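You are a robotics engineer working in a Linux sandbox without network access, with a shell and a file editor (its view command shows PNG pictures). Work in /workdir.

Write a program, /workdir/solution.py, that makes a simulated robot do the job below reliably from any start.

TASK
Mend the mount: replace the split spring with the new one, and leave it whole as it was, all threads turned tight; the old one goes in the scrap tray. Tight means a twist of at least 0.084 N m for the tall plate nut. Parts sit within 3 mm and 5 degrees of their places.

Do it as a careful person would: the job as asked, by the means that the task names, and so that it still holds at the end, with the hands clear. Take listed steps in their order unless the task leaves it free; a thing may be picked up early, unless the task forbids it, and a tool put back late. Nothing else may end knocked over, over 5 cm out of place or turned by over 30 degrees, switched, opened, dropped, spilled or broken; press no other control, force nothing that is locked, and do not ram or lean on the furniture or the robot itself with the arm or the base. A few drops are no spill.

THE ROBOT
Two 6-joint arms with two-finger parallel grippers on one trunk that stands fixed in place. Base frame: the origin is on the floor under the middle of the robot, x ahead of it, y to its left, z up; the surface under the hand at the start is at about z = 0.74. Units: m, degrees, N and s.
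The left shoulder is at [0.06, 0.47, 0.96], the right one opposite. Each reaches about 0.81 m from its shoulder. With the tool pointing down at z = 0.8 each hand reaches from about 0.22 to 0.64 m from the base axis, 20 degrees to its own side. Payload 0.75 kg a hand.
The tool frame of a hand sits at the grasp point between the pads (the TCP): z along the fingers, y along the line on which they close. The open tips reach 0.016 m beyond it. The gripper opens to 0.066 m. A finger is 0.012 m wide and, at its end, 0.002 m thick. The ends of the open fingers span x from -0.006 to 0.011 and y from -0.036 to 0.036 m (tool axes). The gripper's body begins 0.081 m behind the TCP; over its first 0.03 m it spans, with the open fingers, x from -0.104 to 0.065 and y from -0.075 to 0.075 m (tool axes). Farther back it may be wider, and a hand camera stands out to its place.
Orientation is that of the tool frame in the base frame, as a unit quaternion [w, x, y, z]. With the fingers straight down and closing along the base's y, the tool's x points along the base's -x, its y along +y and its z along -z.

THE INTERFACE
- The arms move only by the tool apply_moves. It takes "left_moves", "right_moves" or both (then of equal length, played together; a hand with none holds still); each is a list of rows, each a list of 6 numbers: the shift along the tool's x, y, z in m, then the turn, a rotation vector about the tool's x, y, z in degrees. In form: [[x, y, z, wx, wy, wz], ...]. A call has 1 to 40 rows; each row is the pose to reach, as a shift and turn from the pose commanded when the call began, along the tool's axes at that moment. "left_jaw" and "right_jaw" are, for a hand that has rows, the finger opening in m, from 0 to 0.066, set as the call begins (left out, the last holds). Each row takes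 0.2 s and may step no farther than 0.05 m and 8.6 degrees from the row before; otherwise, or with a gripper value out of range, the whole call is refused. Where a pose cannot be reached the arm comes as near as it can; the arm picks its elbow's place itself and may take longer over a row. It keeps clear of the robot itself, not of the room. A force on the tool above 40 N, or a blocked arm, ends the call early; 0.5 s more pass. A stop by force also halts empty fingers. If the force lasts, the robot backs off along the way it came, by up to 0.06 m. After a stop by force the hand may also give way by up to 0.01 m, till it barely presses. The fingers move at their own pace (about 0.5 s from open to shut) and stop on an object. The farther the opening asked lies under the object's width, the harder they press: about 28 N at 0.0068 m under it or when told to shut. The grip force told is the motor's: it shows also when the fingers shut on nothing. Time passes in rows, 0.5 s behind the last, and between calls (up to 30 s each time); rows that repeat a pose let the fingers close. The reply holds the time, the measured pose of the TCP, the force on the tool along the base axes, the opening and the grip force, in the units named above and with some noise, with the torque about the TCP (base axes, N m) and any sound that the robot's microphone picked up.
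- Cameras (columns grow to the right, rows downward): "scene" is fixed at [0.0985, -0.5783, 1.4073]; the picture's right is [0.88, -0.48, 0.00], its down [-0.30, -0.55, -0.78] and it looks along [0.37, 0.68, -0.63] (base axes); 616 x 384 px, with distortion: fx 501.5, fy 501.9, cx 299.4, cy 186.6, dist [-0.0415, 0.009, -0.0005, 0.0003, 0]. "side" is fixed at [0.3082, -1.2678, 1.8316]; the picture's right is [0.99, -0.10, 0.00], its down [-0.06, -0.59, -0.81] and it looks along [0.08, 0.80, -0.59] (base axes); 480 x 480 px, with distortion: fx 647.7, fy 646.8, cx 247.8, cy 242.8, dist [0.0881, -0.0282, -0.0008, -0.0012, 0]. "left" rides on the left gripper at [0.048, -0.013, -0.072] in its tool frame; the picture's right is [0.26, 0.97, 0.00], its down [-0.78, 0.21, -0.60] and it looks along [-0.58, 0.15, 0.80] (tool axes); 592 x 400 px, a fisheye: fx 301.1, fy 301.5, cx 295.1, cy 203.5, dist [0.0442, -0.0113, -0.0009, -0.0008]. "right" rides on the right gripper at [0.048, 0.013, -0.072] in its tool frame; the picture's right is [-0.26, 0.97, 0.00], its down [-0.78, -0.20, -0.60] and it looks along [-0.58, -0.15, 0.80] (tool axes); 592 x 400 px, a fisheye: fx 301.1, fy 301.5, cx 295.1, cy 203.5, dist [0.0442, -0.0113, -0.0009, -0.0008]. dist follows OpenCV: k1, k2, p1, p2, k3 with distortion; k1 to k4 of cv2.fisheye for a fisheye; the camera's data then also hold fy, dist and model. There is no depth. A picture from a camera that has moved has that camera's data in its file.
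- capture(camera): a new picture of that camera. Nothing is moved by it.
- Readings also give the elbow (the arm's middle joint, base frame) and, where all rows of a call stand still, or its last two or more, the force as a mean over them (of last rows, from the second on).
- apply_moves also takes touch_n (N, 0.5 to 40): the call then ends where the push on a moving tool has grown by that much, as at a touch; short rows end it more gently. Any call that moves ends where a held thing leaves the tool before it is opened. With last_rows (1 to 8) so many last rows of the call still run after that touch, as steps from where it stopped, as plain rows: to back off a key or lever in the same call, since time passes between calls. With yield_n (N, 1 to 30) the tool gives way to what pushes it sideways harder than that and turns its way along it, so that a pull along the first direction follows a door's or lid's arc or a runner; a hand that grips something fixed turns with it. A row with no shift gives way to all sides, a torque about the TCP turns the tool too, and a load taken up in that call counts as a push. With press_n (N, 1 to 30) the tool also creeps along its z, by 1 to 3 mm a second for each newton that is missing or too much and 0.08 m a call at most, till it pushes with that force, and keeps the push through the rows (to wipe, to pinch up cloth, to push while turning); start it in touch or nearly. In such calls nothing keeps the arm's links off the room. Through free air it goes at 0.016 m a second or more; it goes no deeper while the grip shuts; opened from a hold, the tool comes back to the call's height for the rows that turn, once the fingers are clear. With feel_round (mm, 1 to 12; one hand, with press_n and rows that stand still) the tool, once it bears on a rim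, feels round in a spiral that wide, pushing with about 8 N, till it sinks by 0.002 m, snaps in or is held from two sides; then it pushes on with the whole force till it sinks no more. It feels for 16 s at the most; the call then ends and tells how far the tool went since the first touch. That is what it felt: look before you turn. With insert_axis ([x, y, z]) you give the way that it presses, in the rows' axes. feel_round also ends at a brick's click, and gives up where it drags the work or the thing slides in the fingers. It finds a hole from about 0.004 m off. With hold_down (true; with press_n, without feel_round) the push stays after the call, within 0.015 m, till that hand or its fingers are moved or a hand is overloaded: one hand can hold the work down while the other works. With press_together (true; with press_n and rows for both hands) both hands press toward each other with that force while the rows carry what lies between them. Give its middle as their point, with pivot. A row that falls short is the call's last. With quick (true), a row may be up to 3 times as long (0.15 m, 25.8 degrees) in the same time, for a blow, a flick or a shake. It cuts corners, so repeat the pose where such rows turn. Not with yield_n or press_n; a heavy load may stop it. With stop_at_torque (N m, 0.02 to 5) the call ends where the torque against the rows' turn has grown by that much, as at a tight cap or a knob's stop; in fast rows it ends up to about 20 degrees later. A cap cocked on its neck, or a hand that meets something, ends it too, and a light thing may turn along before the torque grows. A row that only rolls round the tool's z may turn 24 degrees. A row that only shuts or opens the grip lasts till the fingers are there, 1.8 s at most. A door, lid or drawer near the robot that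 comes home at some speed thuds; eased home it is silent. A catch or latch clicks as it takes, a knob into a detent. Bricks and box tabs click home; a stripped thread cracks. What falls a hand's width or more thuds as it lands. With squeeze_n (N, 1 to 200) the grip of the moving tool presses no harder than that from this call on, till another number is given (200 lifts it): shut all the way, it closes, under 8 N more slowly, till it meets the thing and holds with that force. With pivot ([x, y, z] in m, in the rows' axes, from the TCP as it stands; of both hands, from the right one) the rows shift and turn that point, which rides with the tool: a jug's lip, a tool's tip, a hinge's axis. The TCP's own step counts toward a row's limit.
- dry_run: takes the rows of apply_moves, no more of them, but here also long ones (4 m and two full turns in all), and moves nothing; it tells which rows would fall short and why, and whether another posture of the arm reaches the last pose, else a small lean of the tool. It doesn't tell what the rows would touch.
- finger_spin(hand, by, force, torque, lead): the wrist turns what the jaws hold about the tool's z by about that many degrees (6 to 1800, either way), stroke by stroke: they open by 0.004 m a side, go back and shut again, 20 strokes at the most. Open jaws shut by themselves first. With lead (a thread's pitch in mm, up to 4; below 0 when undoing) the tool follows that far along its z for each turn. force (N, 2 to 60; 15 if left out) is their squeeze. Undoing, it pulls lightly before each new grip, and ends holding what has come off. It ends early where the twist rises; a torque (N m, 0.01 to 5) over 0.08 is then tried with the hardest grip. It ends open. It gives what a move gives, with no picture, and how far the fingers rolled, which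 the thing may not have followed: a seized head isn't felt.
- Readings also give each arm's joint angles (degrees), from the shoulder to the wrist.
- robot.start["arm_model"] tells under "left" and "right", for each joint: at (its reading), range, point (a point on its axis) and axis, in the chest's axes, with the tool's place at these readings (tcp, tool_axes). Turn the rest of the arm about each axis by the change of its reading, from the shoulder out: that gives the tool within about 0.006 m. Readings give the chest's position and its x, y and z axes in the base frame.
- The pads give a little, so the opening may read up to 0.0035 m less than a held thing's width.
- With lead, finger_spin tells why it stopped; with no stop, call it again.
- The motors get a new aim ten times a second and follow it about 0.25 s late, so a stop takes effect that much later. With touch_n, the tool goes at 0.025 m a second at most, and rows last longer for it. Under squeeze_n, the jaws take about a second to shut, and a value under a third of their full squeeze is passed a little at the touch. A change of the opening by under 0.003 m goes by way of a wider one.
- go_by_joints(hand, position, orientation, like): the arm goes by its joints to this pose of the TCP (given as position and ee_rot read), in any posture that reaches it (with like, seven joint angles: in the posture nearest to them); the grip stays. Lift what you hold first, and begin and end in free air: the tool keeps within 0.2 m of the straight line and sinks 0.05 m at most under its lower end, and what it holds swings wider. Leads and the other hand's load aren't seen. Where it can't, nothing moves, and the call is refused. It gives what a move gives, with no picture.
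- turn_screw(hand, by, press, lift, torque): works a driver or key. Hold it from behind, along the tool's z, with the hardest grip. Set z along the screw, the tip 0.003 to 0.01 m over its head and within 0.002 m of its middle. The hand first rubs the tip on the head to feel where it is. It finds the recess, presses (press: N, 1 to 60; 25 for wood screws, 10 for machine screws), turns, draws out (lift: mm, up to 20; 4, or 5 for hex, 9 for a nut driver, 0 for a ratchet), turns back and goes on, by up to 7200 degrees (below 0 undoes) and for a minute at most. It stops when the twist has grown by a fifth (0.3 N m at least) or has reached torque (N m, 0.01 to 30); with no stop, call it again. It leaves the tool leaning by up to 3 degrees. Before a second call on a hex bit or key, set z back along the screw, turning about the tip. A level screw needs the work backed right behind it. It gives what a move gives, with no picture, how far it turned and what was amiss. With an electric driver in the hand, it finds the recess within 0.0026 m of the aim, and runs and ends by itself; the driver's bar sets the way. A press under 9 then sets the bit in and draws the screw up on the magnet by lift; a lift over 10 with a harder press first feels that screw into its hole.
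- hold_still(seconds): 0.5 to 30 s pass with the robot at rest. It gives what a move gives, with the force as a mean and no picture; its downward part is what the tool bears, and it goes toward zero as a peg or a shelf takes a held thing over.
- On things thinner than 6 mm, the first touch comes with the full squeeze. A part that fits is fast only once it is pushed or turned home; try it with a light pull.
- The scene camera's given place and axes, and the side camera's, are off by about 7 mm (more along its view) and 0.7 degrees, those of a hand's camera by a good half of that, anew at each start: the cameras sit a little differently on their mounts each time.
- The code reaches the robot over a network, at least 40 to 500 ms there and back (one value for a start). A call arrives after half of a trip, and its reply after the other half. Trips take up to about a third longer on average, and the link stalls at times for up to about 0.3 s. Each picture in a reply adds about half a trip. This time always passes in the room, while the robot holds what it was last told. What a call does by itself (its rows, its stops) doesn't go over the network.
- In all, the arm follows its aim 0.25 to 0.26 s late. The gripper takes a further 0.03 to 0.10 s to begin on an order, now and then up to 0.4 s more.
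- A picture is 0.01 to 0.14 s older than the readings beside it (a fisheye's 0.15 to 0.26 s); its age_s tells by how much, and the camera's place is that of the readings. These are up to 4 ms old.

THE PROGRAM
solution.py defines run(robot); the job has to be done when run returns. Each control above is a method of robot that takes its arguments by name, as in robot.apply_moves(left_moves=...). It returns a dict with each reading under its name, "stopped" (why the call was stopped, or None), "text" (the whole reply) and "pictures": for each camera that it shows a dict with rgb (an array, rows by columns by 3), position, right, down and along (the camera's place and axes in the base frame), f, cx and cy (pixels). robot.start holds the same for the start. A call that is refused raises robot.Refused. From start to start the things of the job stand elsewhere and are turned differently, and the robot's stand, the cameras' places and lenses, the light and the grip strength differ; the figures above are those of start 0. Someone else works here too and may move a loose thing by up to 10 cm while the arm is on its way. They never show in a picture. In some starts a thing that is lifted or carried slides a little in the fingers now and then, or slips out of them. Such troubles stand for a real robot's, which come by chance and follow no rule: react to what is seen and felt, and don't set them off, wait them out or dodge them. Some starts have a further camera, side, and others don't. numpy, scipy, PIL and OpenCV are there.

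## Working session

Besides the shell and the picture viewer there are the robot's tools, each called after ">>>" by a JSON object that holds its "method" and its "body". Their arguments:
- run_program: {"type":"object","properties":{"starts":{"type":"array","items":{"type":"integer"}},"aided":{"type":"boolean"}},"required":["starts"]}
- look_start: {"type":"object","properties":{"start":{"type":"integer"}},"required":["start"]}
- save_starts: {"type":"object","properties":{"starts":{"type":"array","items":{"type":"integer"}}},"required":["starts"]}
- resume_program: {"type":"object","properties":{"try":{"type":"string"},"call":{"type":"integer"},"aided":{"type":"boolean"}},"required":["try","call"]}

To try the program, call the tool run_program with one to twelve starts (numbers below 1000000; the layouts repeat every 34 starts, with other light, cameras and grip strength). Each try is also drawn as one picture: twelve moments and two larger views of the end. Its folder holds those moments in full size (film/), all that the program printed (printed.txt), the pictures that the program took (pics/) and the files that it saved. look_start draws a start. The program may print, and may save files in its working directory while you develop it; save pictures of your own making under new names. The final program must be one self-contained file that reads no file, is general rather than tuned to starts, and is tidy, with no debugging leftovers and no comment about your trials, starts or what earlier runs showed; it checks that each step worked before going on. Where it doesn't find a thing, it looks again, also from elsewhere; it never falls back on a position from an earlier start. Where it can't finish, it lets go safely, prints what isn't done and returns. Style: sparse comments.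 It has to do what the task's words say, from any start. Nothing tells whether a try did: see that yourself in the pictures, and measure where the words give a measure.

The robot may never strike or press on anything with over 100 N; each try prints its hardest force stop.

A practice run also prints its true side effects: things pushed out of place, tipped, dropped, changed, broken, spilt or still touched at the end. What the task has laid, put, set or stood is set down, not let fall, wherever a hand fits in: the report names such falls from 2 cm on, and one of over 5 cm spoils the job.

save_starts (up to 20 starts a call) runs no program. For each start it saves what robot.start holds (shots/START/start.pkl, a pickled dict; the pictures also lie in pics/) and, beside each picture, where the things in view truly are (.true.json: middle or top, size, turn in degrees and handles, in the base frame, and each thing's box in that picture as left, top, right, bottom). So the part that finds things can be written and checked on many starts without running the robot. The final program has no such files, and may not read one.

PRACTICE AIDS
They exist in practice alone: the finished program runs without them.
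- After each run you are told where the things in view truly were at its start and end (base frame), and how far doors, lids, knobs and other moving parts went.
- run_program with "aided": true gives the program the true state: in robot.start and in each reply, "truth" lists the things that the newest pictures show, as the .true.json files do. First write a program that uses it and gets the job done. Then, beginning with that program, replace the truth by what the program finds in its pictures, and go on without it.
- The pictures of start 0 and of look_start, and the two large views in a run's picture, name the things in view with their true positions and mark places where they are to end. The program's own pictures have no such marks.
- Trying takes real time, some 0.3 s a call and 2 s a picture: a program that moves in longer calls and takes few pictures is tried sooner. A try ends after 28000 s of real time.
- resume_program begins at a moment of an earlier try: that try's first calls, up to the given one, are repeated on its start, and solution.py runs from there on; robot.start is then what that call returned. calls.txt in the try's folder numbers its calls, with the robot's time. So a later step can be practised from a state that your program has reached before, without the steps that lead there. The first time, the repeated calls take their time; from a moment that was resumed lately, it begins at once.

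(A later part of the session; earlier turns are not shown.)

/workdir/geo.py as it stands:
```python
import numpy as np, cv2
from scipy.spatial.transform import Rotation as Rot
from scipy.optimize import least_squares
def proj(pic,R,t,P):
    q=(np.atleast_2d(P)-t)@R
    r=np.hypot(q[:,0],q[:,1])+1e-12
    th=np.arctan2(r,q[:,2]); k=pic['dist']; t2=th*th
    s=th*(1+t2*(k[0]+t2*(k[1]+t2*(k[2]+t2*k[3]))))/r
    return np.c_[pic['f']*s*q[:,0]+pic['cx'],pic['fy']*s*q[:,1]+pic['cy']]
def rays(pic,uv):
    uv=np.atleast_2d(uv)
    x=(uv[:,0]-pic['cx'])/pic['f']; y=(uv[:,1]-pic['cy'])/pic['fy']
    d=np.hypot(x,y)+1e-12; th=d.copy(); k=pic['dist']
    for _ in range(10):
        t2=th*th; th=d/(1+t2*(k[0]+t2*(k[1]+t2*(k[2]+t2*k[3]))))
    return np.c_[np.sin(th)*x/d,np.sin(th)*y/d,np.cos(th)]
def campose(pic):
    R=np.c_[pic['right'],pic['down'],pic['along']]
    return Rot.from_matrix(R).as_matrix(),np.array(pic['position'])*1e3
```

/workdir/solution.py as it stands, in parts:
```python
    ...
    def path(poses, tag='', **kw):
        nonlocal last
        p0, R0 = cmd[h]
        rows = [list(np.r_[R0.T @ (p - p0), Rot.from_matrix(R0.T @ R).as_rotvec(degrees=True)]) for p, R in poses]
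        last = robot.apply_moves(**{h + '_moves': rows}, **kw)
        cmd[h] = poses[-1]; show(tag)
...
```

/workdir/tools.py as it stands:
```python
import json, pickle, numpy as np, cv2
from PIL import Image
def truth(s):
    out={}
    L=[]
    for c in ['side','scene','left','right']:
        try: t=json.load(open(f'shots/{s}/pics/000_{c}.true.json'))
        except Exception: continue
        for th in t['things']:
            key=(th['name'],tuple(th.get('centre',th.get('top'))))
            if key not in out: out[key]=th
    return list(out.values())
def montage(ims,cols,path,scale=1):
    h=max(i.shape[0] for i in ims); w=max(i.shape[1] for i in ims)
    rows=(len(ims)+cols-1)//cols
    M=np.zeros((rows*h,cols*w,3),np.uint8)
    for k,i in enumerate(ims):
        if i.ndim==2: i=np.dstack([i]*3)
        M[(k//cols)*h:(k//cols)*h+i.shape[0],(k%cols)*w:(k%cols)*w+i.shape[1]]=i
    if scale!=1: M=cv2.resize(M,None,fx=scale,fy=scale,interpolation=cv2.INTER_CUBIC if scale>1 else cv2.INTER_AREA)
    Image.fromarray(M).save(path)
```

```bash
cd /workdir && cat fing.py t4.py && cat solution.py && ls runs && cat shots/0/pics/000_right.true.json | head -100
```

```text
from vis0 import *
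from tools import *
L=pickle.load(open('runs/003_start0/log.pkl','rb'))
def nominal(h):
    s=1 if h=='right' else -1
    R=np.array([[-.2563*s,.9666,0],[-.7759,-.2055*s,-.5964],[-.5765,-.1531*s,.8026]]).T
    return Rot.from_matrix(R).as_matrix(),np.array([48.25,12.87*s,-72.8])
groups=[('right',[(L[i][3],L[i][1]['right_gripper_width']*1e3) for i in(8,2,3,5)])]
for s in range(34):
    r=pickle.load(open(f'shots/{s}/start.pkl','rb'))
    for h in('left','right'):
        if (s,h)!=(0,'right'): groups.append((h,[(r['pictures'][h],66.)]))
def lines(p):
    return [(np.array([p[0],p[1],14.]),np.array([p[2],p[3],-14.])),
            (np.array([p[4],p[5],14.]),np.array([p[6],p[7],-30.])),
            (np.array([4.5,p[8],p[9]]),np.array([-2.5,p[8],p[10]]))]
def samples(p,w,h):
    P=[];T=[];I=[]
    for s in(-1,1):
        for k,((a,b),n) in enumerate(zip(lines(p),(24,30,10))):
            if k and (w<10 or (w<45 and k==2 and s==(1 if h=='right' else -1))): continue
            m=np.array([1,s,1]); o=np.array([0,s*w/2,0])
            P.append((a+(b-a)*np.linspace(0,1,n)[:,None])*m+o); T.append(np.tile((b-a)*m/np.linalg.norm(b-a),(n,1))); I.append(np.tile(np.array([3,1,-2.])*m+o,(n,1)))
    return np.vstack(P),np.vstack(T),np.vstack(I)
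def normals(pic,R,t,P,T,I):
    uv=proj(pic,R,t,P); tv=proj(pic,R,t,P+.1*T)-uv; n=np.c_[tv[:,1],-tv[:,0]]; n/=np.linalg.norm(n,axis=1)[:,None]
    n*=np.sign(((uv-proj(pic,R,t,I))*n).sum(1))[:,None]
    return uv,n
def meas(pic,uv,n,reach):
    Y=pic['rgb'].astype(np.float32).mean(2,keepdims=True); F=np.log(Y+20)
    s=np.arange(-reach-1.5,reach+1.51,.5); pr=profile(F[...,0],uv,n,s)
    off,h=peak(pr[:,6:]-pr[:,:-6],s[3:-3])
    s=np.arange(-2.25,2.3,.25); pr=profile(Y[...,0],uv+off[:,None]*n,n,s)
    fine,h2=peak(pr[:,6:]-pr[:,:-6],s[3:-3])
    return uv+(off+fine)[:,None]*n,(h>.2)&(h2>6)
# first guess from start 0, shifted by its offset
pic=L[8][3]; R,t=nominal('right'); t0=t+[-7.8,-1.5,4.3]
f=lambda x,y:np.array([(x+.5)/1.6-.5,(y+.5)/1.6-.5])
obs=[(0,-1,65.9,f(200,322)),(0,-1,65.9,f(80,400)),(0,1,65.9,f(750,187)),(0,1,65.9,f(900,210)),(0,-1,.3,f(350,928-640)),(0,1,.3,f(600,897-640)),(0,-1,.3,f(250,1002-640)),
     (1,-1,65.9,f(305,380)),(1,-1,65.9,f(280,550)),(1,1,65.9,f(700,345)),(1,1,65.9,f(780,530)),(1,-1,23.8,f(1350-947,450)),(1,1,23.8,f(1560-947,450))]
def res(x):
    p=np.r_[x,.3,16,15]; out=[]
    for k,s,w,u in obs:
        a,b=[(q*[1,s,1]+[0,s*w/2,0]-t0)@R for q in lines(p)[k]]; nn=np.cross(a,b); out.append(300*rays(pic,u)[0]@nn/np.linalg.norm(nn))
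    return np.r_[out,.3*(x[[0,1,4,5]]-[6.3,2.5,-3.3,.3])]
s=least_squares(res,[6,2,12,15,-4,0,-8,3]); print(s.x.round(2),res(s.x).round(1)); p=np.r_[s.x,.3,16.2,15.2]
X=[]
for h,G in groups:
    R,t=nominal(h); pic,w=G[0]
    F=np.log(cv2.GaussianBlur(pic['rgb'].astype(np.float32).mean(2),(0,0),1.5)+20); gx=cv2.Sobel(F,-1,1,0); gy=cv2.Sobel(F,-1,0,1)
    P,T,I=samples(p,w,h); uv,n=normals(pic,R,t,P,T,I)
    g=np.arange(-10,10.1,1); W=np.array(np.meshgrid(g,g,g)).reshape(3,-1).T
    u=proj(pic,R,t,(P[None]-W[:,None]).reshape(-1,3)).reshape(len(W),-1,2).astype(np.float32)
    sc=np.clip(cv2.remap(gx,u[...,0],u[...,1],0)*n[:,0]+cv2.remap(gy,u[...,0],u[...,1],0)*n[:,1],-1,1.5).mean(1)
    X.append(np.r_[0,0,0,W[sc.argmax()]])
X=np.array(X,float)
for it in range(7):
    M=[]
    for (h,G),x in zip(groups,X):
        R,t=nominal(h); R=Rot.from_rotvec(np.radians(x[:3])).as_matrix()@R; t=t+x[3:]; m=[]
        for pic,w in G:
            P,T,I=samples(p,w,h); uv,n=normals(pic,R,t,P,T,I); q,ok=meas(pic,uv,n,5 if it<3 else 2); m.append((q,n,ok))
        M.append(m)
    def rg(j,p,x):
        h,G=groups[j]; R,t=nominal(h); R=Rot.from_rotvec(np.radians(x[:3])).as_matrix()@R; t=t+x[3:]
        return np.concatenate([(((proj(pic,R,t,samples(p,w,h)[0])-q)*n).sum(1))[ok] for (pic,w),(q,n,ok) in zip(G,M[j])])
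    N=11+6*len(X); H=np.zeros((N,N)); g=np.zeros(N); allr=[]
    for j in range(len(X)):
        r=rg(j,p,X[j]); w=1/(1+(r/(1 if it<3 else .4))**2)/.3**2; allr.append(r)
        J=np.array([(rg(j,p+e[:11],X[j]+e[11:])-r)/.01 for e in np.eye(17)*.01]).T; ii=np.r_[0:11,11+6*j:17+6*j]
        H[np.ix_(ii,ii)]+=J.T@(J*w[:,None]); g[ii]+=J.T@(w*r)
        pr=1/np.array([.4,.4,.4,4,4,4])**2; H[ii[11:],ii[11:]]+=pr; g[ii[11:]]+=pr*X[j]
    d=-np.linalg.solve(H+1e-3*np.eye(N),g); p=p+d[:11]; X+=d[11:].reshape(-1,6)
    print(it,np.median(abs(np.concatenate(allr))).round(3),p.round(2).tolist())
print(X.mean(0).round(2),X.std(0).round(2)); print(X[:12].round(2)); print([ (abs(r)<.5).sum() for r in allr])
print(np.sqrt(np.diag(np.linalg.inv(H)))[:23].round(2))
pickle.dump((p,X),open('tmp/fing.pkl','wb'))
ims=[]
for j,k in((0,0),(0,1),(1,0),(5,0)):
    h,G=groups[j]; x=X[j]; R,t=nominal(h); R=Rot.from_rotvec(np.radians(x[:3])).as_matrix()@R; t=t+x[3:]; pic,w=G[k]
    im=cv2.resize(pic['rgb'],None,fx=1.5,fy=1.5)
    for u in proj(pic,R,t,samples(p,w,h)[0]): cv2.circle(im,tuple(((u+.5)*1.5-.5).round().astype(int).tolist()),1,(255,0,255),-1)
    ims.append(im)
montage(ims,2,'tmp/a.png')
from vis0 import *
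from tools import *
np.set_printoptions(suppress=True,linewidth=200)
PAR,D=pickle.load(open('tmp/ba.pkl','rb')); p,X=pickle.load(open('tmp/fing.pkl','rb'))
L=pickle.load(open('runs/003_start0/log.pkl','rb')); st=pickle.load(open('shots/0/start.pkl','rb'))
def nominal(h):
    s=1 if h=='right' else -1
    R=np.array([[-.2563*s,.9666,0],[-.7759,-.2055*s,-.5964],[-.5765,-.1531*s,.8026]]).T
    return Rot.from_matrix(R).as_matrix(),np.array([48.25,12.87*s,-72.8])
J=[0,1,3,4,5,6]
def fk(M,q):
    R=np.array(M['tool_axes']).T; p=np.array(M['tcp'])
    for j,a in reversed(list(zip(J,q))):
        Q=Rot.from_rotvec(np.radians(a-M['at'][j])*np.array(M['axis'][j])).as_matrix()
        p=Q@(p-M['point'][j])+M['point'][j]; R=Q@R
    return (p+[0,0,.96])*1e3,Rot.from_matrix(R).as_matrix()
def ik(M,p,R,q):
    q=np.array(q,float)
    e=lambda q:np.r_[(fk(M,q)[0]-p)/200,Rot.from_matrix(fk(M,q)[1]@R.T).as_rotvec()]
    for _ in range(10):
        e0=e(q); A=np.array([(e(q+d)-e0)/.01 for d in np.eye(6)*.01]).T; q-=np.linalg.solve(A,e0)
    return q
def one(h,r,R,t,x,O):
    Rn,tn=nominal(h); Rc=Rot.from_rotvec(np.radians(x[:3])).as_matrix()@Rn; tc=tn+x[3:]
    Rt=R@Rc.T; pt=t-Rt@tc+O
    w,a,b,c=r[h+'_ee_rot']; Q=Rot.from_quat([a,b,c,w]).as_matrix(); P=np.array(r[h+'_position'])*1e3
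    q=np.array(r[h+'_joint angles'])[J]; M=r.get('arm_model',st['arm_model'])[h]
    print(h,P,'dp',(pt-P).round(1),'dR',Rot.from_matrix(Rt@Q.T).as_rotvec(degrees=True).round(2),'q',q,'dq',(ik(M,pt,Rt,q)-ik(M,P,Q,q)).round(2),'fkerr',(fk(M,q)[0]-P).round(1))
for l,(pic,R,t,_) in zip(L,D): one(l[0],l[1],R,t,X[0 if l[0]=='right' else 1],[445,20,751])
print(len(D))
k=13
for s in range(12):
    r=pickle.load(open(f'shots/{s}/start.pkl','rb')); c=[t for t in truth(s) if t['name']=='rocker spring mount'][0]['centre']
    for i,h in enumerate(('left','right')):
        one(h,r,D[k][1],D[k][2],X[(1 if h=='left' else 0) if s==0 else 2*s+i],[c[0]*1e3,c[1]*1e3,751]); k+=1
import time, pickle
import numpy as np
from scipy.spatial.transform import Rotation as Rot

DOWN = np.diag([-1.0, 1.0, -1.0])
LOG = []
np.set_printoptions(suppress=True, linewidth=200)

def pose(r, h):
    w, x, y, z = r[h + '_ee_rot']
    return np.array(r[h + '_position']), Rot.from_quat([x, y, z, w]).as_matrix()

def run(robot):
    last = robot.start
    h = 'right'
    M = robot.start['arm_model'][h]
    J = [0, 1, 3, 4, 5, 6]
    def fk(q):
        R = np.array(M['tool_axes']).T; p = np.array(M['tcp'])
        for j, a in reversed(list(zip(J, q))):
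            Q = Rot.from_rotvec(np.radians(a - M['at'][j]) * np.array(M['axis'][j])).as_matrix()
            p = Q @ (p - M['point'][j]) + M['point'][j]; R = Q @ R
        return p + [0, 0, .96], Rot.from_matrix(R).as_matrix()
    def ik(p, R, q):
        q = np.array(q, float)
        e = lambda q: np.r_[(fk(q)[0] - p) * 5, Rot.from_matrix(fk(q)[1] @ R.T).as_rotvec()]
        for _ in range(6):
            e0 = e(q); A = np.array([(e(q + d) - e0) / .01 for d in np.eye(6) * .01]).T
            q -= np.linalg.solve(A, e0)
        return q
    cmd = {h: (pose(last, h)[0], DOWN.copy()) for h in ('left', 'right')}
    def show(tag):
        p, R = cmd[h]; q, Q = pose(last, h); jq = np.array(last[h + '_joint angles'])[J]
        print(tag, 'cmd', np.round(p * 1e3, 1), 'at', np.round(q * 1e3, 1), 'deg', np.round(Rot.from_matrix(Q @ R.T).as_rotvec(degrees=True), 2), 'dq', np.round(jq - ik(p, R, jq), 2), last[h + '_force'], last['stopped'], last['time_s'])
    def path(poses, tag='', **kw):
        nonlocal last
        p0, R0 = cmd[h]
        rows = [list(np.r_[R0.T @ (p - p0), Rot.from_matrix(R0.T @ R).as_rotvec(degrees=True)]) for p, R in poses]
        last = robot.apply_moves(**{h + '_moves': rows}, **kw)
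        cmd[h] = poses[-1]; show(tag)
    def go(p, R=DOWN, hold=0, tag='', **kw):
        p0, R0 = cmd[h]; p = np.array(p, float)
        w = Rot.from_matrix(R0.T @ R).as_rotvec(degrees=True)
        n = int(max(np.linalg.norm(p - p0) / 0.02, np.linalg.norm(w) / 6)) + 1
        P = [(p0 + (p - p0) * (k + 1) / n, R0 @ Rot.from_rotvec(w * (k + 1) / n, degrees=True).as_matrix()) for k in range(n)]
        path(P + [P[-1]] * hold, tag, **kw)
    def cap(tag):
        r = robot.capture(camera=h)
        LOG.append((tag, {k: v for k, v in last.items() if k != 'pictures'}, dict(r['pictures'][h]), cmd[h]))
    def dither(amp, n=16, rep=1):
        p, R = cmd[h]; q = ik(p, R, np.array(last[h + '_joint angles'])[J])
        P = []
        for k in range(n):
            P += [fk(q + np.array(amp) * (1 - k / n) * (-1) ** k)] * rep
        path(P + [(p, R)], 'dither %s %d %d' % (amp, n, rep))
    def jmove(dq, tag, n=3):
        p, R = cmd[h]; q = ik(p, R, np.array(last[h + '_joint angles'])[J])
        path([fk(q + np.array(dq) * (k + 1) / n) for k in range(n)], tag)
    P0 = np.array([0.415, -0.04, 0.87])
    go(P0, tag='go')
    last = robot.go_by_joints(hand=h, position=list(P0), orientation=[0, 0, 1, 0]); show('byjoints'); print(last['text'])
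    for P in (P0, [.33, -.12, .86], [.5, -.2, .84], [.4, -.3, .95]):
        go(P, tag='go')
        D = np.array([2, -3, 3, 2, -2, 2.])
        jmove(D, 'A+'); jmove(-2 * D, 'A-', 5); jmove(D, 'A+')
        D = np.array([2, -3, -3, 2, 2, 2.])
        jmove(D, 'B+'); jmove(-D, 'B-')
    go(P0)
    for amp, n, rep in (([.5, 1.3, .9, .6, .6, .5], 16, 1), ([.5, 1.3, .9, .6, .6, .5], 12, 2), ([.8, 1.8, 1.2, 1, .9, .8], 24, 1)):
        for off in ([-.03, -.03, -.015], [.0, .02, .03], [.02, -.02, -.01]):
            go(P0 + off, tag='away'); go(P0, tag='back'); dither(amp, n, rep)
    cap('end')
    Rz = lambda a: Rot.from_euler('z', a, degrees=True).as_matrix()
    for a in (50, 100, 150, 0, -60):
        go(P0, Rz(a) @ DOWN, hold=1, tag='roll%d' % a); cap('roll')
    pickle.dump(LOG, open('log.pkl', 'wb'))
003_start0
004_start0
004_start1
005_start0
005_start1
005_start3
005_start4
{"time_s": 0.0, "things": [{"name": "spring", "centre": [0.54, -0.22, 0.763], "size": [0.123, 0.058, 0.006], "yaw": -90.0, "tilt": 0, "foot_top_z": [0.76, 0.766], "box": [235, 209, 314, 248]}, {"name": "thick clamp plate", "centre": [0.445, 0.066, 0.806], "size": [0.024, 0.058, 0.006], "yaw": -90.0, "tilt": 0, "foot_top_z": [0.803, 0.809]}, {"name": "thick clamp plate", "centre": [0.445, -0.026, 0.806], "size": [0.024, 0.058, 0.006], "yaw": -90.0, "tilt": 0, "foot_top_z": [0.803, 0.809], "box": [383, 151, 404, 194]}, {"name": "tall plate nut", "centre": [0.425, 0.066, 0.814], "size": [0.013, 0.015, 0.011], "yaw": -90.0, "tilt": 0, "foot_top_z": [0.809, 0.82]}, {"name": "tall plate nut", "centre": [0.465, 0.066, 0.814], "size": [0.013, 0.015, 0.011], "yaw": -90.0, "tilt": 0, "foot_top_z": [0.809, 0.82]}, {"name": "tall plate nut", "centre": [0.425, -0.026, 0.814], "size": [0.013, 0.015, 0.011], "yaw":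 -90.0, "tilt": 0, "foot_top_z": [0.809, 0.82], "box": [389, 157, 401, 171]}, {"name": "tall plate nut", "centre": [0.465, -0.026, 0.814], "size": [0.013, 0.015, 0.011], "yaw": -90.0, "tilt": 0, "foot_top_z": [0.809, 0.82], "box": [390, 183, 401, 197]}, {"name": "split spring", "centre": [0.445, 0.02, 0.8], "size": [0.123, 0.058, 0.006], "yaw": -90.0, "tilt": 0, "foot_top_z": [0.797, 0.803], "box": [380, 149, 425, 192]}, {"name": "scrap", "top": [0.42, 0.27, 0.755], "size": [0.164, 0.144], "yaw": -90.0}, {"name": "scrap tray", "centre": [0.42, 0.27, 0.765], "size": [0.17, 0.15, 0.028], "yaw": -90.0, "tilt": 0, "foot_top_z": [0.751, 0.779], "box": [500, 50, 607, 142]}, {"name": "rocker spring mount", "centre": [0.445, 0.02, 0.784], "size": [0.22, 0.17, 0.066], "yaw": -90.0, "tilt": 0, "foot_top_z": [0.751, 0.817], "box": [333, 75, 495, 218]}, {"name": "spring job board", "centre": [0.46, 0.02, 0.75], "size": [0.74, 0.34, 0.02], "yaw": -90.0, "tilt": 0, "foot_top_z": [0.74, 0.76], "box": [147, -15, 623, 263]}]}
```

View /workdir/start0/pics/000_scene.png

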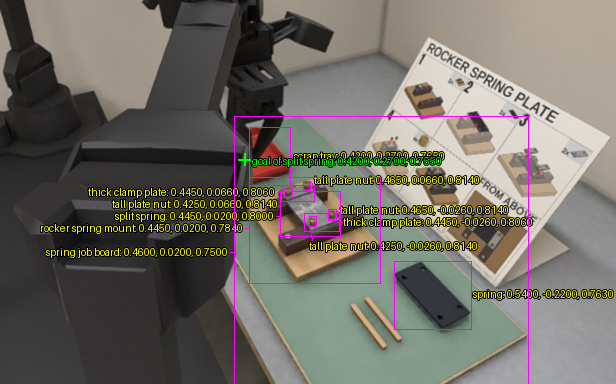

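```bash
cd /workdir && head -40 runs/005_start0/printed.txt | cut -c1-230; echo; head -30 runs/005_start3/printed.txt | cut -c1-200; ls runs/003_start0/pics; python -c "
import pickle
r=pickle.load(open('shots/0/start.pkl','rb'))
print(r.keys()); print(r['arm_model']); print(r['text'])
"
```

```text
go cmd [415. -40. 870.] at [410.7 -41.4 870.2] deg [-0.8   0.69  0.23] dq [ 0.25  0.02  0.03 -0.04  1.11  0.01] [-8.8, -11.1, 0.5] None 3.5
byjoints cmd [415. -40. 870.] at [413.2 -39.6 865.7] deg [-0.34  0.23  0.34] dq [ 0.15  0.32  0.13  0.06 -0.09 -0.19] [0.0, 1.5, 2.9] None 4.7
time_s: 4.7
left_position: [0.3075, 0.174, 1.0791]
left_ee_rot: [-0.005, 0.001, 1.0, 0.005]
left_force: [0.8, -2.1, 1.4]
left_ft_torque: [0.16, 0.08, 0.0]
left_gripper_width: 0.0661
left_gripper_force: 0.1
left_joint angles: [50.0, 5.9, 0.0, 79.1, 0.2, 95.9, 49.9]
left_elbow: [0.1177, 0.4016, 1.2537]
right_position: [0.4132, -0.0396, 0.8657]
right_ee_rot: [-0.002, -0.003, 1.0, -0.003]
right_force: [0.0, 1.5, 2.9]
right_ft_torque: [-0.19, 0.09, 0.01]
right_gripper_width: 0.0659
right_gripper_force: 0.1
right_joint angles: [50.6, 47.9, 0.0, 51.9, 0.1, 80.6, 50.2]
right_elbow: [0.2267, -0.2666, 1.1168]
chest position: [0.0, -0.0, 0.9602]
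chest axes: [[1.0, 0.0, 0.0], [0.0, 1.0, 0.0], [0.0, 0.0, 1.0]]
go cmd [415. -40. 870.] at [412.8 -40.1 864.8] deg [-0.34  0.34  0.34] dq [ 0.15  0.42  0.23  0.06 -0.09 -0.19] [0.6, 1.4, 2.8] None 5.8
A+ cmd [393.3 -25.  883.7] at [391.4 -28.9 861.5] deg [-2.09  1.62 -0.05] dq [-0.05  2.42 -0.27 -0.04  0.41  0.01] [11.5, 15.0, -2.0] None 7.4
A- cmd [435.6 -56.5 856.3] at [432.6 -58.9 848.2] deg [-0.4   0.83 -0.31] dq [-0.05  0.22  1.13  0.36 -0.39  0.21] [-10.5, -11.5, -1.3] None 9.4
A+ cmd [415. -40. 870.] at [414.1 -45.2 847.1] deg [-1.95  1.26 -0.11] dq [-0.15  2.22  0.13 -0.24 -0.09 -0.09] [12.3, 14.4, -1.7] None 11.0
B+ cmd [399.6 -16.7 915.3] at [397.3 -21.9 887.2] deg [-2.43  1.67 -0.11] dq [-0.05  2.22  1.23 -0.14 -0.49  0.01] [2.0, 2.9, -4.3] None 12.6
B- cmd [415. -40. 870.] at [413.2 -39.6 865. ] deg [-0.11  0.34 -0.  ] dq [ 0.05  0.32  0.33  0.16 -0.29  0.11] [-0.2, 0.1, 3.6] None 14.2
go cmd [ 330. -120.  860.] at [ 328.5 -122.9  844.8] deg [-1.49  1.37 -0.11] dq [-0.14  2.13 -0.19  0.15  0.23 -0.17] [6.7, 8.0, -3.2] None 16.4
A+ cmd [ 309.2 -112.3  869.3] at [ 308.1 -116.7  855.6] deg [-2.05  0.92  0.24] dq [-0.04  1.83  0.01 -0.55  0.33  0.03] [6.2, 9.0, -3.7] None 18.0
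A- cmd [ 350.5 -129.2  850.4] at [ 346.8 -131.2  844.9] deg [-0.67  0.76  0.06] dq [ 0.06  0.43  0.51  0.25  0.03 -0.07] [-5.6, -5.8, 0.8] None 19.9
A+ cmd [ 330. -120.  860.] at [ 328.1 -124.1  845.9] deg [-1.83  1.37  0.  ] dq [-0.14  1.93 -0.09  0.05  0.53 -0.17] [6.9, 7.9, -3.0] None 21.6
B+ cmd [321.2 -95.2 897.8] at [ 318.4 -101.8  879.5] deg [-2.23  1.33  0.32] dq [-0.14  1.73  0.91 -0.25 -0.07 -0.27] [1.0, 1.5, -5.3] None 23.2
B- cmd [ 330. -120.  860.] at [ 328.1 -121.1  857.4] deg [-0.23  0.46 -0.11] dq [-0.04  0.13  0.31  0.25 -0.07 -0.07] [0.5, -0.1, 3.0] None 24.7
go cmd [ 500. -200.  840.] at [ 495.7 -202.8  832.3] deg [-0.46  1.15 -0.34] dq [-0.12  0.41  0.82  0.17 -0.06  0.13] [-9.3, -5.2, 1.1] None 27.7
A+ cmd [ 484.  -181.4  852.4] at [ 481.3 -185.3  833.3] deg [-1.25  1.81 -0.1 ] dq [-0.12  2.11  0.02 -0.13  0.04 -0.07] [12.4, 7.1, -3.1] None 29.3
A- cmd [ 514.8 -219.8  827.5] at [ 510.2 -221.3  820.6] deg [-0.15  1.01 -0.05] dq [-0.02  0.21  0.92  0.37 -0.36 -0.07] [-10.3, -6.0, 0.6] None 31.4
A+ cmd [ 500. -200.  840.] at [ 495.2 -204.3  820.6] deg [-1.37  1.95  0.  ] dq [-0.12  2.01  0.22 -0.13  0.14  0.03] [13.2, 8.0, -4.6] None 33.0
B+ cmd [ 498.2 -171.7  882.5] at [ 492.9 -176.7  859.4] deg [-1.72  2.52  0.09] dq [-0.12  2.21  0.62 -0.03  0.14 -0.17] [2.4, 1.1, -5.9] None 34.6
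B- cmd [ 500. -200.  840.] at [ 497.6 -199.1  836.4] deg [-0.11  0.46  0.  ] dq [ 0.18  0.21  0.32  0.17 -0.16  0.13] [0.7, 0.7, 4.0] None 36.2
go cmd [ 400. -300.  950.] at [ 399.4 -299.7  938.9] deg [-0.57  1.15  0.11] dq [ 0.05  1.46  0.24 -0.03 -0.43  0.  ] [8.1, 4.7, -1.7] None 39.0

go cmd [415. -40. 870.] at [411.2 -42.5 870.5] deg [-1.03  0.8   0.34] dq [ 0.15  0.12 -0.26 -0.04  1.41 -0.1 ] [-8.1, -10.2, 0.2] None 2.6
byjoints cmd [415. -40. 870.] at [413.  -40.3 865.9] deg [-0.46  0.34  0.34] dq [ 0.15  0.22  0.24 -0.04  0.01 -0.2 ] [1.7, -0.3, 2.4] None 3.4
time_s: 3.4
left_position: [0.2655, 0.1141, 1.0788]
left_ee_rot: [-0.005, 0.001, 1.0, 0.006]
left_force: [-0.4, 0.3, 0.0]
left_ft_torque: [0.05, -0.05, 0.04]
left_gripper_width: 0.066
left_gripper_force: 0.1
left_joint angles: [59.9, 11.1, 0.0, 72.1, 0.2, 97.7, 59.8]
left_elbow: [0.1151, 0.3683, 1.2448]
right_position: [0.413, -0.0403, 0.8659]
right_ee_rot: [-0.003, -0.003, 1.0, -0.004]
right_force: [1.7, -0.3, 2.4]
right_ft_torque: [-0.17, 0.16, -0.03]
right_gripper_width: 0.0658
right_gripper_force: 0.0
right_joint angles: [50.6, 47.8, 0.0, 52.0, 0.0, 80.7, 50.2]
right_elbow: [0.2283, -0.2698, 1.1173]
chest position: [-0.0001, 0.0, 0.9599]
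chest axes: [[1.0, 0.0, 0.0], [0.0, 1.0, 0.0], [0.0, 0.0, 1.0]]
go cmd [415. -40. 870.] at [413.  -40.2 865.4] deg [-0.46  0.34  0.34] dq [ 0.15  0.32  0.34 -0.04 -0.09 -0.2 ] [1.3, 0.5, 3.2] None 4.3
A+ cmd [393.3 -25.  883.7] at [391.2 -29.4 861.5] deg [-1.98  1.38  0.06] dq [-0.05  2.02  0.54 -0.14 -0.09 -0.1 ] [10.9, 14.8, -2.4] None 5.5
A- cmd [435.6 -56.5 856.3] at [431.8 -58.7 847.6] deg [-0.86  0.84 -0.2 ] dq [ 0.05  0.32  1.04  0.16 -0.19  0.3 ] [-9.9, -12.0, 0.1] None 7.2
A+ cmd [415. -40. 870.] at [412.3 -45.1 847.3] deg [-2.06  1.37 -0.  ] dq [-0.05  2.02  0.54 -0.24 -0.09 -0.  ] [12.4, 14.1, -1.8] None 8.5
B+ cmd [399.6 -16.7 915.3] at [396.6 -21.2 888. ] deg [-2.43  1.32  0.1 ] dq [ 0.05  1.92  1.54 -0.34 -0.79 -0.1 ] [2.0, 2.6, -4.2] None 9.9
B- cmd [415. -40. 870.] at [413.8 -40.2 867.1] deg [-0.46  0.34  0.11] dq [ 0.05  0.42 -0.26 -0.04  0.41 -0.  ] [0.5, 0.1, 3.2] None 11.1
go cmd [ 330. -120.  860.] at [ 329.9 -124.1  844.3] deg [-1.6   1.15  0.11] dq [-0.24  2.13 -0.18 -0.04  0.12 -0.38] [5.7, 7.7, -2.2] None 13.0
A+ cmd [ 309.2 -112.3  869.3] at [ 308.1 -115.3  855.3] deg [-1.93  0.92  0.23] dq [ 0.06  2.03 -0.28 -0.34  0.42  0.02] [6.1, 9.2, -2.9] None 14.2
A- cmd [ 350.5 -129.2  850.4] at [ 346.5 -132.4  844.5] deg [-0.55  0.65 -0.05] dq [ 0.06  0.23  1.02  0.16 -0.38  0.12] [-6.1, -6.9, 0.2] None 15.9
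000_left.json
000_left.png
000_right.json
000_right.png
000_scene.json
000_scene.png
000_side.json
000_side.png
004_right.json
004_right.png
006_right.json
006_right.png
008_right.json
008_right.png
011_right.json
011_right.png
015_right.json
015_right.png
018_right.json
018_right.png
021_right.json
021_right.png
023_right.json
023_right.png
026_right.json
026_right.png
030_left.json
030_left.png
032_left.json
032_left.png
035_left.json
035_left.png
037_left.json
037_left.png
dict_keys(['stopped', 'text', 'time_s', 'left_position', 'left_ee_rot', 'left_force', 'left_ft_torque', 'left_gripper_width', 'left_gripper_force', 'left_joint angles', 'left_elbow', 'right_position', 'right_ee_rot', 'right_force', 'right_ft_torque', 'right_gripper_width', 'right_gripper_force', 'right_joint angles', 'right_elbow', 'chest position', 'chest axes', 'pictures', 'arm_model'])
{'left': {'at': [50.03, 5.88, 0.0, 78.99, 0.15, 95.98, 49.86], 'range': [[-175.0, 175.0], [-104.0, 70.0], [0.0, 0.0], [2.0, 178.0], [-175.0, 175.0], [-105.0, 126.0], [-175.0, 175.0]], 'point': [[0.06, 0.47, -0.048], [0.06, 0.47, 0.0], [0.06, 0.47, 0.0], [0.1178, 0.4011, 0.2923], [0.2458, 0.2484, 0.3102], [0.3097, 0.1721, 0.3191], [0.3085, 0.1731, 0.2144]], 'axis': [[0.0, 0.0, -1.0], [0.7664, 0.6424, 0.0], [0.0, 0.0, 0.0], [0.7664, 0.6424, 0.0], [-0.6398, 0.7633, -0.0894], [0.7665, 0.6422, -0.0026], [0.0115, -0.0097, 0.9999]], 'slides': [False, False, False, False, False, False, False], 'tcp': [0.3075, 0.174, 0.1194], 'tool_axes': [[-0.9999, 0.0024, 0.0107], [0.0025, 1.0, 0.0097], [-0.0107, 0.0097, -0.9999]]}, 'right': {'at': [60.22, 13.54, 0.0, 67.72, 0.06, 99.6, 59.95], 'range': [[-175.0, 175.0], [-104.0, 70.0], [0.0, 0.0], [2.0, 178.0], [-175.0, 175.0], [-105.0, 126.0], [-175.0, 175.0]], 'point': [[0.06, -0.47, -0.0481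], [0.06, -0.47, 0.0], [0.06, -0.47, 0.0], [0.1236, -0.3588, 0.2777], [0.2218, -0.1872, 0.3081], [0.2709, -0.1014, 0.3233], [0.27, -0.1027, 0.2186]], 'axis': [[0.0, 0.0, 1.0], [-0.868, 0.4966, 0.0], [0.0, 0.0, 0.0], [-0.868, 0.4966, 0.0], [0.4909, 0.8579, 0.1519], [-0.868, 0.4965, 0.001], [-0.0083, -0.0125, -0.9999]], 'slides': [False, False, False, False, False, False, False], 'tcp': [0.2693, -0.1039, 0.1236], 'tool_axes': [[-1.0, -0.004, 0.0076], [-0.0041, 0.9999, -0.0125], [-0.0075, -0.0125, -0.9999]]}}
time_s: 0.0
left_position: [0.3075, 0.1739, 1.0794]
left_ee_rot: [-0.005, 0.001, 1.0, 0.005]
left_force: [0.1, 0.3, 0.6]
left_ft_torque: [0.01, -0.01, -0.04]
left_gripper_width: 0.0661
left_gripper_force: 0.2
left_joint angles: [50.0, 5.9, 0.0, 79.0, 0.1, 96.0, 49.9]
left_elbow: [0.1177, 0.4016, 1.2537]
right_position: [0.2695, -0.104, 1.0837]
right_ee_rot: [-0.003, -0.002, 1.0, -0.006]
right_force: [0.2, -0.1, 0.9]
right_ft_torque: [-0.02, 0.03, 0.0]
right_gripper_width: 0.0659
right_gripper_force: 0.2
right_joint angles: [60.2, 13.5, 0.0, 67.7, 0.1, 99.6, 60.0]
right_elbow: [0.1234, -0.359, 1.2362]
chest position: [0.0, -0.0, 0.9602]
chest axes: [[1.0, 0.0, 0.0], [0.0, 1.0, 0.0], [0.0, 0.0, 1.0]]
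```

```bash
cd /workdir && python -c "
from tools import *
L=pickle.load(open('runs/003_start0/log.pkl','rb'))
print([ (l[0],l[1][l[0]+'_position']) for l in L])
montage([L[i][3]['rgb'] for i in (1,2,4,6,8,10)],2,'tmp/a.png',1.3)
"
```

```text
[('right', [0.3962, -0.043, 0.9205]), ('right', [0.4214, -0.0276, 0.8705]), ('right', [0.422, -0.0262, 0.8698]), ('right', [0.4224, -0.0269, 0.8694]), ('right', [0.4557, -0.0277, 0.8704]), ('right', [0.4089, -0.0296, 0.8541]), ('right', [0.5278, -0.2227, 0.8557]), ('right', [0.5306, -0.2213, 0.8242]), ('right', [0.4094, -0.2225, 0.8135]), ('left', [0.4179, 0.0672, 0.9199]), ('left', [0.4222, 0.063, 0.8738]), ('left', [0.4277, 0.0425, 0.8681]), ('left', [0.4154, 0.2697, 0.8651])]
```

View /workdir/tmp/a.png

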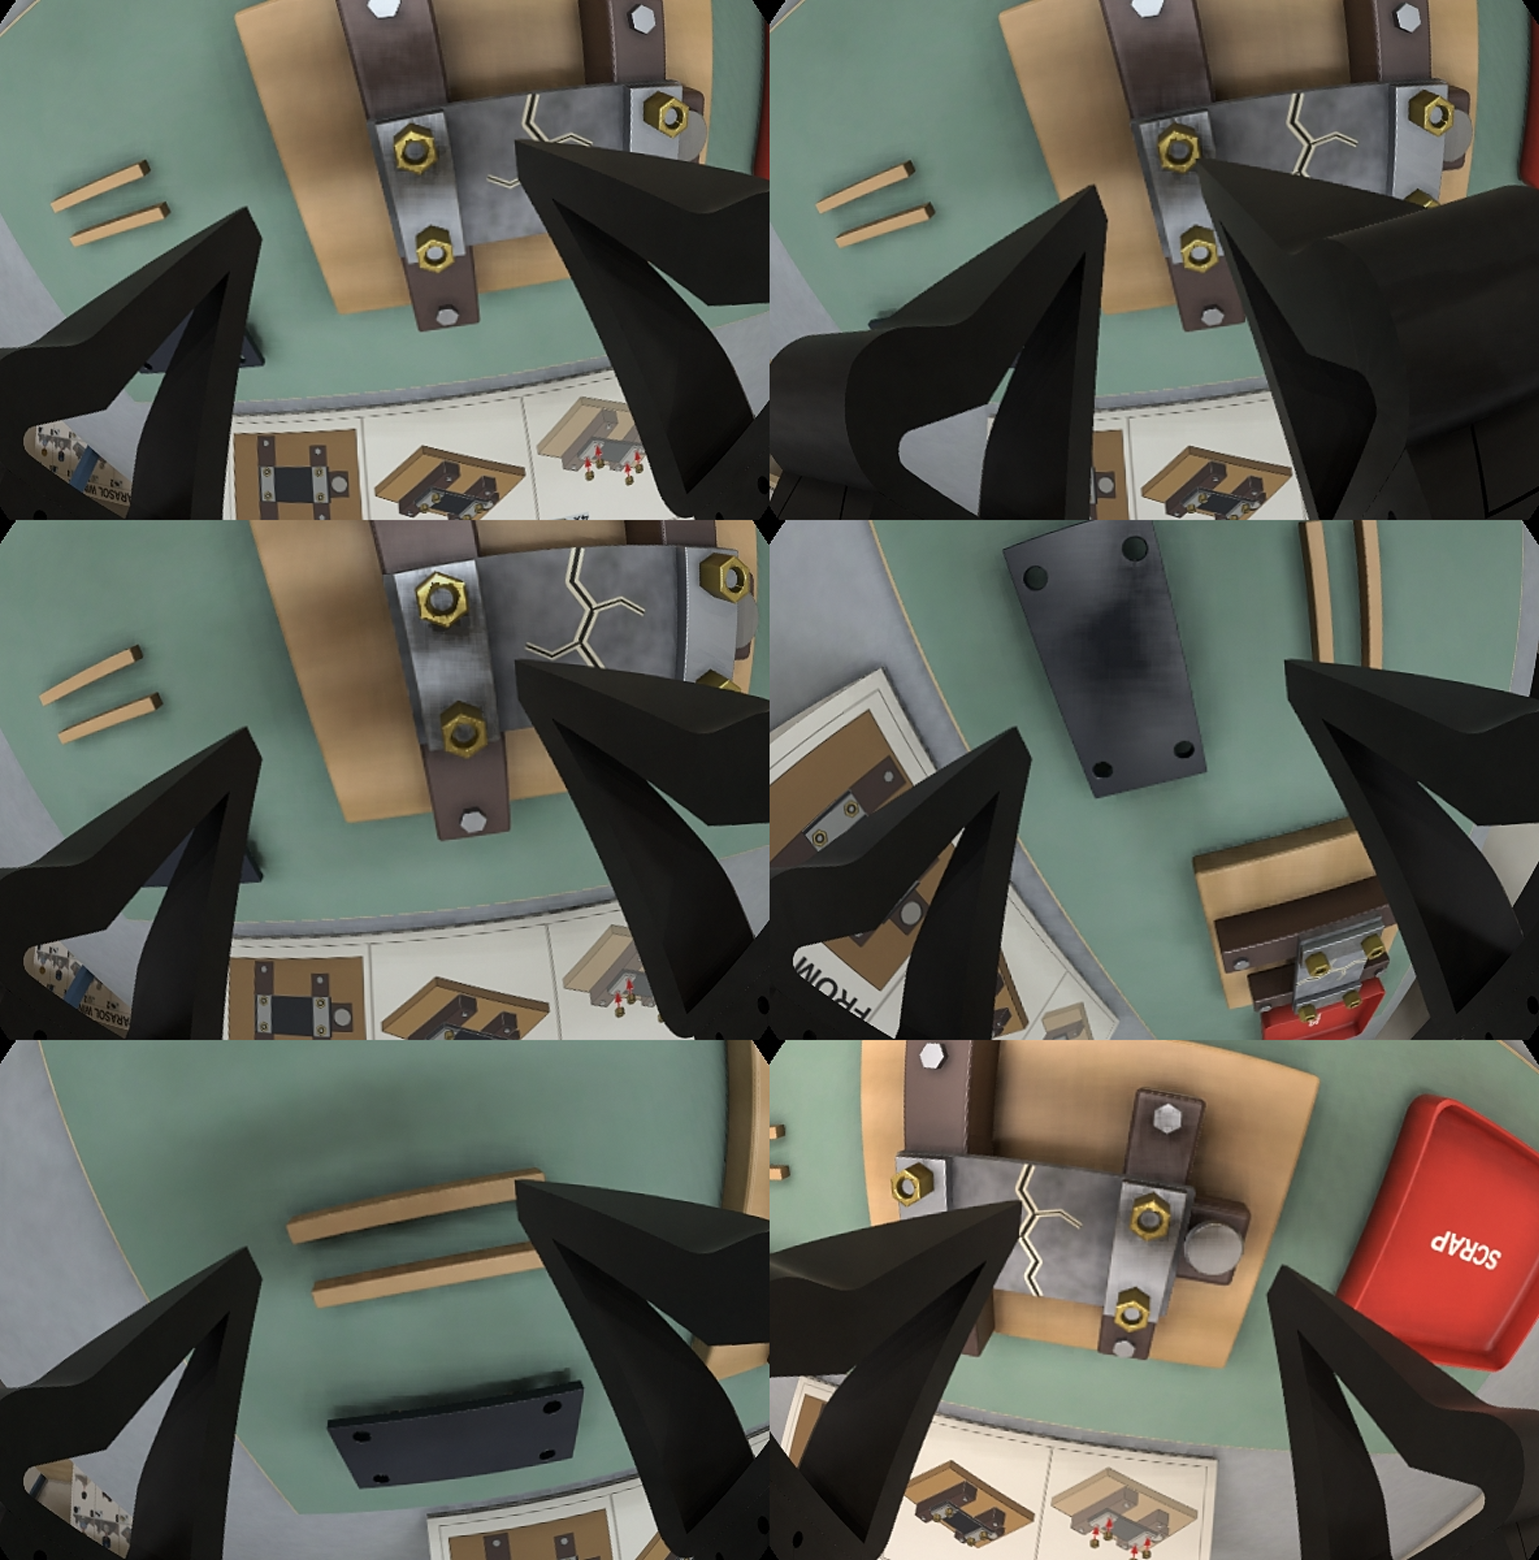

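```bash
mkdir -p /workdir/src && cd /workdir && cat > src/a_geometry.py <<'EOF'
"""Replace the split spring of the rocker mount.

Lengths are in mm and angles in degrees; poses are 4 x 4 matrices. The world frame is that
of the mount: origin on the board under the middle of the spring, y along the spring, z up.
"""
import cv2
import numpy as np
from scipy.optimize import lsq_linear
from scipy.spatial.transform import Rotation

UP = np.array([0.0, 0.0, 1.0])
DOWN = np.diag([-1.0, 1.0, -1.0])


class Trouble(Exception):
    """A step could not be done."""


# ---------------------------------------------------------------- geometry

def rot(vector):
    return Rotation.from_rotvec(np.asarray(vector, float), degrees=True).as_matrix()


def rotvec(matrix):
    return Rotation.from_matrix(matrix).as_rotvec(degrees=True)


def pose(position=(0, 0, 0), rotation=np.eye(3)):
    T = np.eye(4)
    T[:3, :3], T[:3, 3] = rotation, position
    return T


def flat(x, y, z, yaw=0.0):
    return pose((x, y, z), rot(UP * yaw))


def inv(T):
    return pose(-T[:3, :3].T @ T[:3, 3], T[:3, :3].T)


def carry(T, points):
    return np.asarray(points, float) @ T[:3, :3].T + T[:3, 3]


def nudged(T, step):
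    """T shifted by step[:3] and turned about its own origin by step[3:], in the outer axes."""
    step = np.asarray(step, float)
    return pose(T[:3, 3] + step[:3], rot(step[3:]) @ T[:3, :3])


def raised(T, height):
    return pose(T[:3, 3] + UP * height, T[:3, :3])


def gap(A, B):
    """The step that nudges A onto B."""
    return np.r_[B[:3, 3] - A[:3, 3], rotvec(B[:3, :3] @ A[:3, :3].T)]


def yaw_of(T):
    return np.degrees(np.arctan2(T[1, 0], T[0, 0]))


def wrap(angle, period=360.0):
    return (angle + period / 2) % period - period / 2


def norm(v):
    return np.linalg.norm(v, axis=-1)


EOF
cat > src/b_model.py <<'EOF'
# ---------------------------------------------------------------- what the things look like

COLOURS = dict(green=(112, 146, 122), wood=(186, 146, 98), rail=(88, 70, 68), steel=(135, 137, 140),
               brass=(140, 118, 45), black=(38, 38, 46), red=(190, 45, 35))
BASE_TOP, RAIL_TOP, STUD_TOP, REST_TOP = 16.6, 46.0, 66.0, 9.0
SHEET, NUT_HEIGHT, PITCH = 6.0, 11.0, 1.25
STUDS = [(x, y) for y in (-46.0, 46.0) for x in (-20.0, 20.0)]


def shades(rgb):
    """Brightness and two colour contrasts, on a log scale so that the light matters little."""
    r, g, b = np.moveaxis(np.log(np.asarray(rgb, np.float32) + 15), -1, 0)
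    return np.stack([(r + g + b) * 0.117, (r - g) * 1.8, ((r + g) / 2 - b) * 1.1], -1)


def box(half_x, half_y, x=0.0, y=0.0):
    return np.array([[-1, -1], [1, -1], [1, 1], [-1, 1]]) * [half_x, half_y] + np.array([x, y], float)


def polygon(sides, radius, x=0.0, y=0.0):
    a = np.arange(sides) * 2 * np.pi / sides
    return np.c_[np.cos(a), np.sin(a)] * radius + [x, y]


class Prism:
    """An upright convex prism, with points sampled along its (rounded) edges."""

    def __init__(self, stuff, outline, bottom, top, rounding=0.0, spacing=3.0):
        self.stuff, self.shade, self.rounding = stuff, shades(COLOURS[stuff]), rounding
        side = np.roll(outline, -1, 0) - outline
        out = np.c_[side[:, 1], -side[:, 0]] / norm(side)[:, None]
        self.faces = np.vstack([np.c_[out, np.zeros(len(out))], UP, -UP])
        self.offsets = np.r_[(out * outline).sum(1), top, -bottom]
        mitre = out + np.roll(out, 1, 0)
        corners = outline - rounding * mitre / (mitre * out).sum(1)[:, None]
        levels = (top - rounding, bottom)
        edges = [(np.r_[a, z], np.r_[b, z]) for z in levels for a, b in zip(corners, np.roll(corners, -1, 0))]
        edges += [(np.r_[a, levels[0]], np.r_[a, levels[1]]) for a in corners if len(corners) <= 6]
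        points, tangents = [], []
        for a, b in edges:
            n = max(1, int(norm(b - a) / spacing))
            points.append(a + (b - a) * (np.arange(n)[:, None] + 0.5) / n)
            tangents.append(np.tile((b - a) / norm(b - a), (n, 1)))
        self.points, self.tangents = np.vstack(points), np.vstack(tangents)

    def hit(self, origin, rays):
        """The distance along each ray to the prism; infinite where it misses."""
        slope = rays @ self.faces.T
        t = (self.offsets - self.faces @ origin) / np.where(abs(slope) < 1e-9, 1e-9, slope)
        enter, leave = np.where(slope < 0, t, 0).max(1), np.where(slope >= 0, t, np.inf).min(1)
        return np.where((enter < leave) & (enter > 0), enter, np.inf)


class Body:
    """A rigid thing. Its origin is the middle of its underside; a gripper closes along its y."""

    def __init__(self, name, prisms, place=np.eye(4), size=None, period=180.0):
        self.name, self.prisms, self.pose = name, prisms, place
        self.size, self.period = np.array(size, float), period


def make_mount():
    prisms = [Prism('wood', box(85, 110), 0, BASE_TOP, 0.7),
              Prism('rail', box(80, 16, 0, -46), BASE_TOP, RAIL_TOP, 1.2),
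              Prism('rail', box(62, 13, 0, 46), BASE_TOP, RAIL_TOP, 1.2),
              Prism('rail', box(17.7, 17, 0, 75), BASE_TOP, 36, 1.2)]
    prisms += [Prism('steel', polygon(6, 5.4, s * x, y), RAIL_TOP, RAIL_TOP + 4, 0, 2)
               for x, y in ((68, -46), (53, 46)) for s in (-1, 1)]
    prisms += [Prism('steel', polygon(12, 4, x, y), RAIL_TOP, STUD_TOP - 1) for x, y in STUDS]
    return Body('mount', prisms, size=(170, 220, BASE_TOP), period=360.0)


def make_board():
    return Body('board', [Prism('green', box(170, 370, 15, 0), -11, 0, 0, 1e3)])


def make_sheet(name, stuff, length, width, place):
    return Body(name, [Prism(stuff, box(length / 2, width / 2), 0, SHEET, 0, 2.5)], place, (length, width, SHEET))


def make_nut(place):
    return Body('nut', [Prism('brass', polygon(6, 7.5), 0, NUT_HEIGHT, 0.3, 1.2)], place, (15, 13, NUT_HEIGHT), 60.0)


def make_tray(place):
    return Body('tray', [Prism('red', box(75, 85), 0, 28, 2, 5)], place, (150, 170, 28))


# A finger in the tool frame, with y counted outward from its pad: convex pieces and sharp edges.
FINGER_PIECES = [
    [(-2.5, 0, 16.3), (8.6, 0, 16.3), (8.6, 2.4, 16.3), (-2.5, 2.4, 16.3),
     (19.5, 0, -39), (19.5, 25, -39), (-22, 5, -39), (-22, 25, -39)],
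    [(20, 0, -38), (26, 30, -36), (26, 120, -36), (-40, 9, -70), (-40, 120, -70), (-20, 5, -36), (-20, 120, -36),
     (25, 0, -62), (28, 120, -62)]]
FINGER_EDGES = [((8.85, 3.15, 14), (14.61, 14.8, -14), 24), ((-2.07, 0.35, 14), (-17.99, 4.74, -30), 30),
                ((4.5, 0.22, 16.24), (-2.5, 0.22, 15.94), 10)]
TIP = 16.1


EOF
cat > tmp/m1.py <<'EOF'
import sys; sys.path.insert(0,'/workdir')
exec(open('src/a_geometry.py').read()+open('src/b_model.py').read())
from tools import *
import geo
L=pickle.load(open('runs/003_start0/log.pkl','rb')); p,X=pickle.load(open('tmp/fing.pkl','rb'))
def nominal(h):
    s=1 if h=='right' else -1
    R=np.array([[-.2563*s,.9666,0],[-.7759,-.2055*s,-.5964],[-.5765,-.1531*s,.8026]]).T
    return Rotation.from_matrix(R).as_matrix(),np.array([48.25,12.87*s,-72.8])
ims=[]
for i in (1,2,3,10):
    h,r,_,pic=L[i]; w=r[h+'_gripper_width']*1e3; x=X[0 if h=='right' else 1]
    R,t=nominal(h); R=rot(x[:3])@R; t=t+x[3:]
    m=np.zeros((400,592),np.uint8)
    for s in(-1,1):
        for P in FINGER_PIECES:
            P=(np.array(P,float)+[0,w/2,0])*[1,s,1]
            q=(P-t)@R; q=q[:,:2]/np.maximum(q[:,2:],.5)
            H=cv2.convexHull(q.astype(np.float32))[:,0]
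            d=np.c_[H,np.ones(len(H))]; d/=norm(d)[:,None]
            a=np.linspace(0,1,12)[None,:,None]; d=(d[:,None]*(1-a)+np.roll(d,-1,0)[:,None]*a).reshape(-1,3)
            cv2.fillPoly(m,[geo.proj(pic,np.eye(3),np.zeros(3),d).round().astype(np.int32)],1)
    im=(255*(pic['rgb']/255.)**.6).astype(np.uint8); e=cv2.morphologyEx(m,cv2.MORPH_GRADIENT,np.ones((2,2)))>0; im[e]=(255,0,255); ims.append(im)
montage(ims,2,'tmp/a.png',1.3)
EOF
python tmp/m1.py
```

```text
(no output)
```

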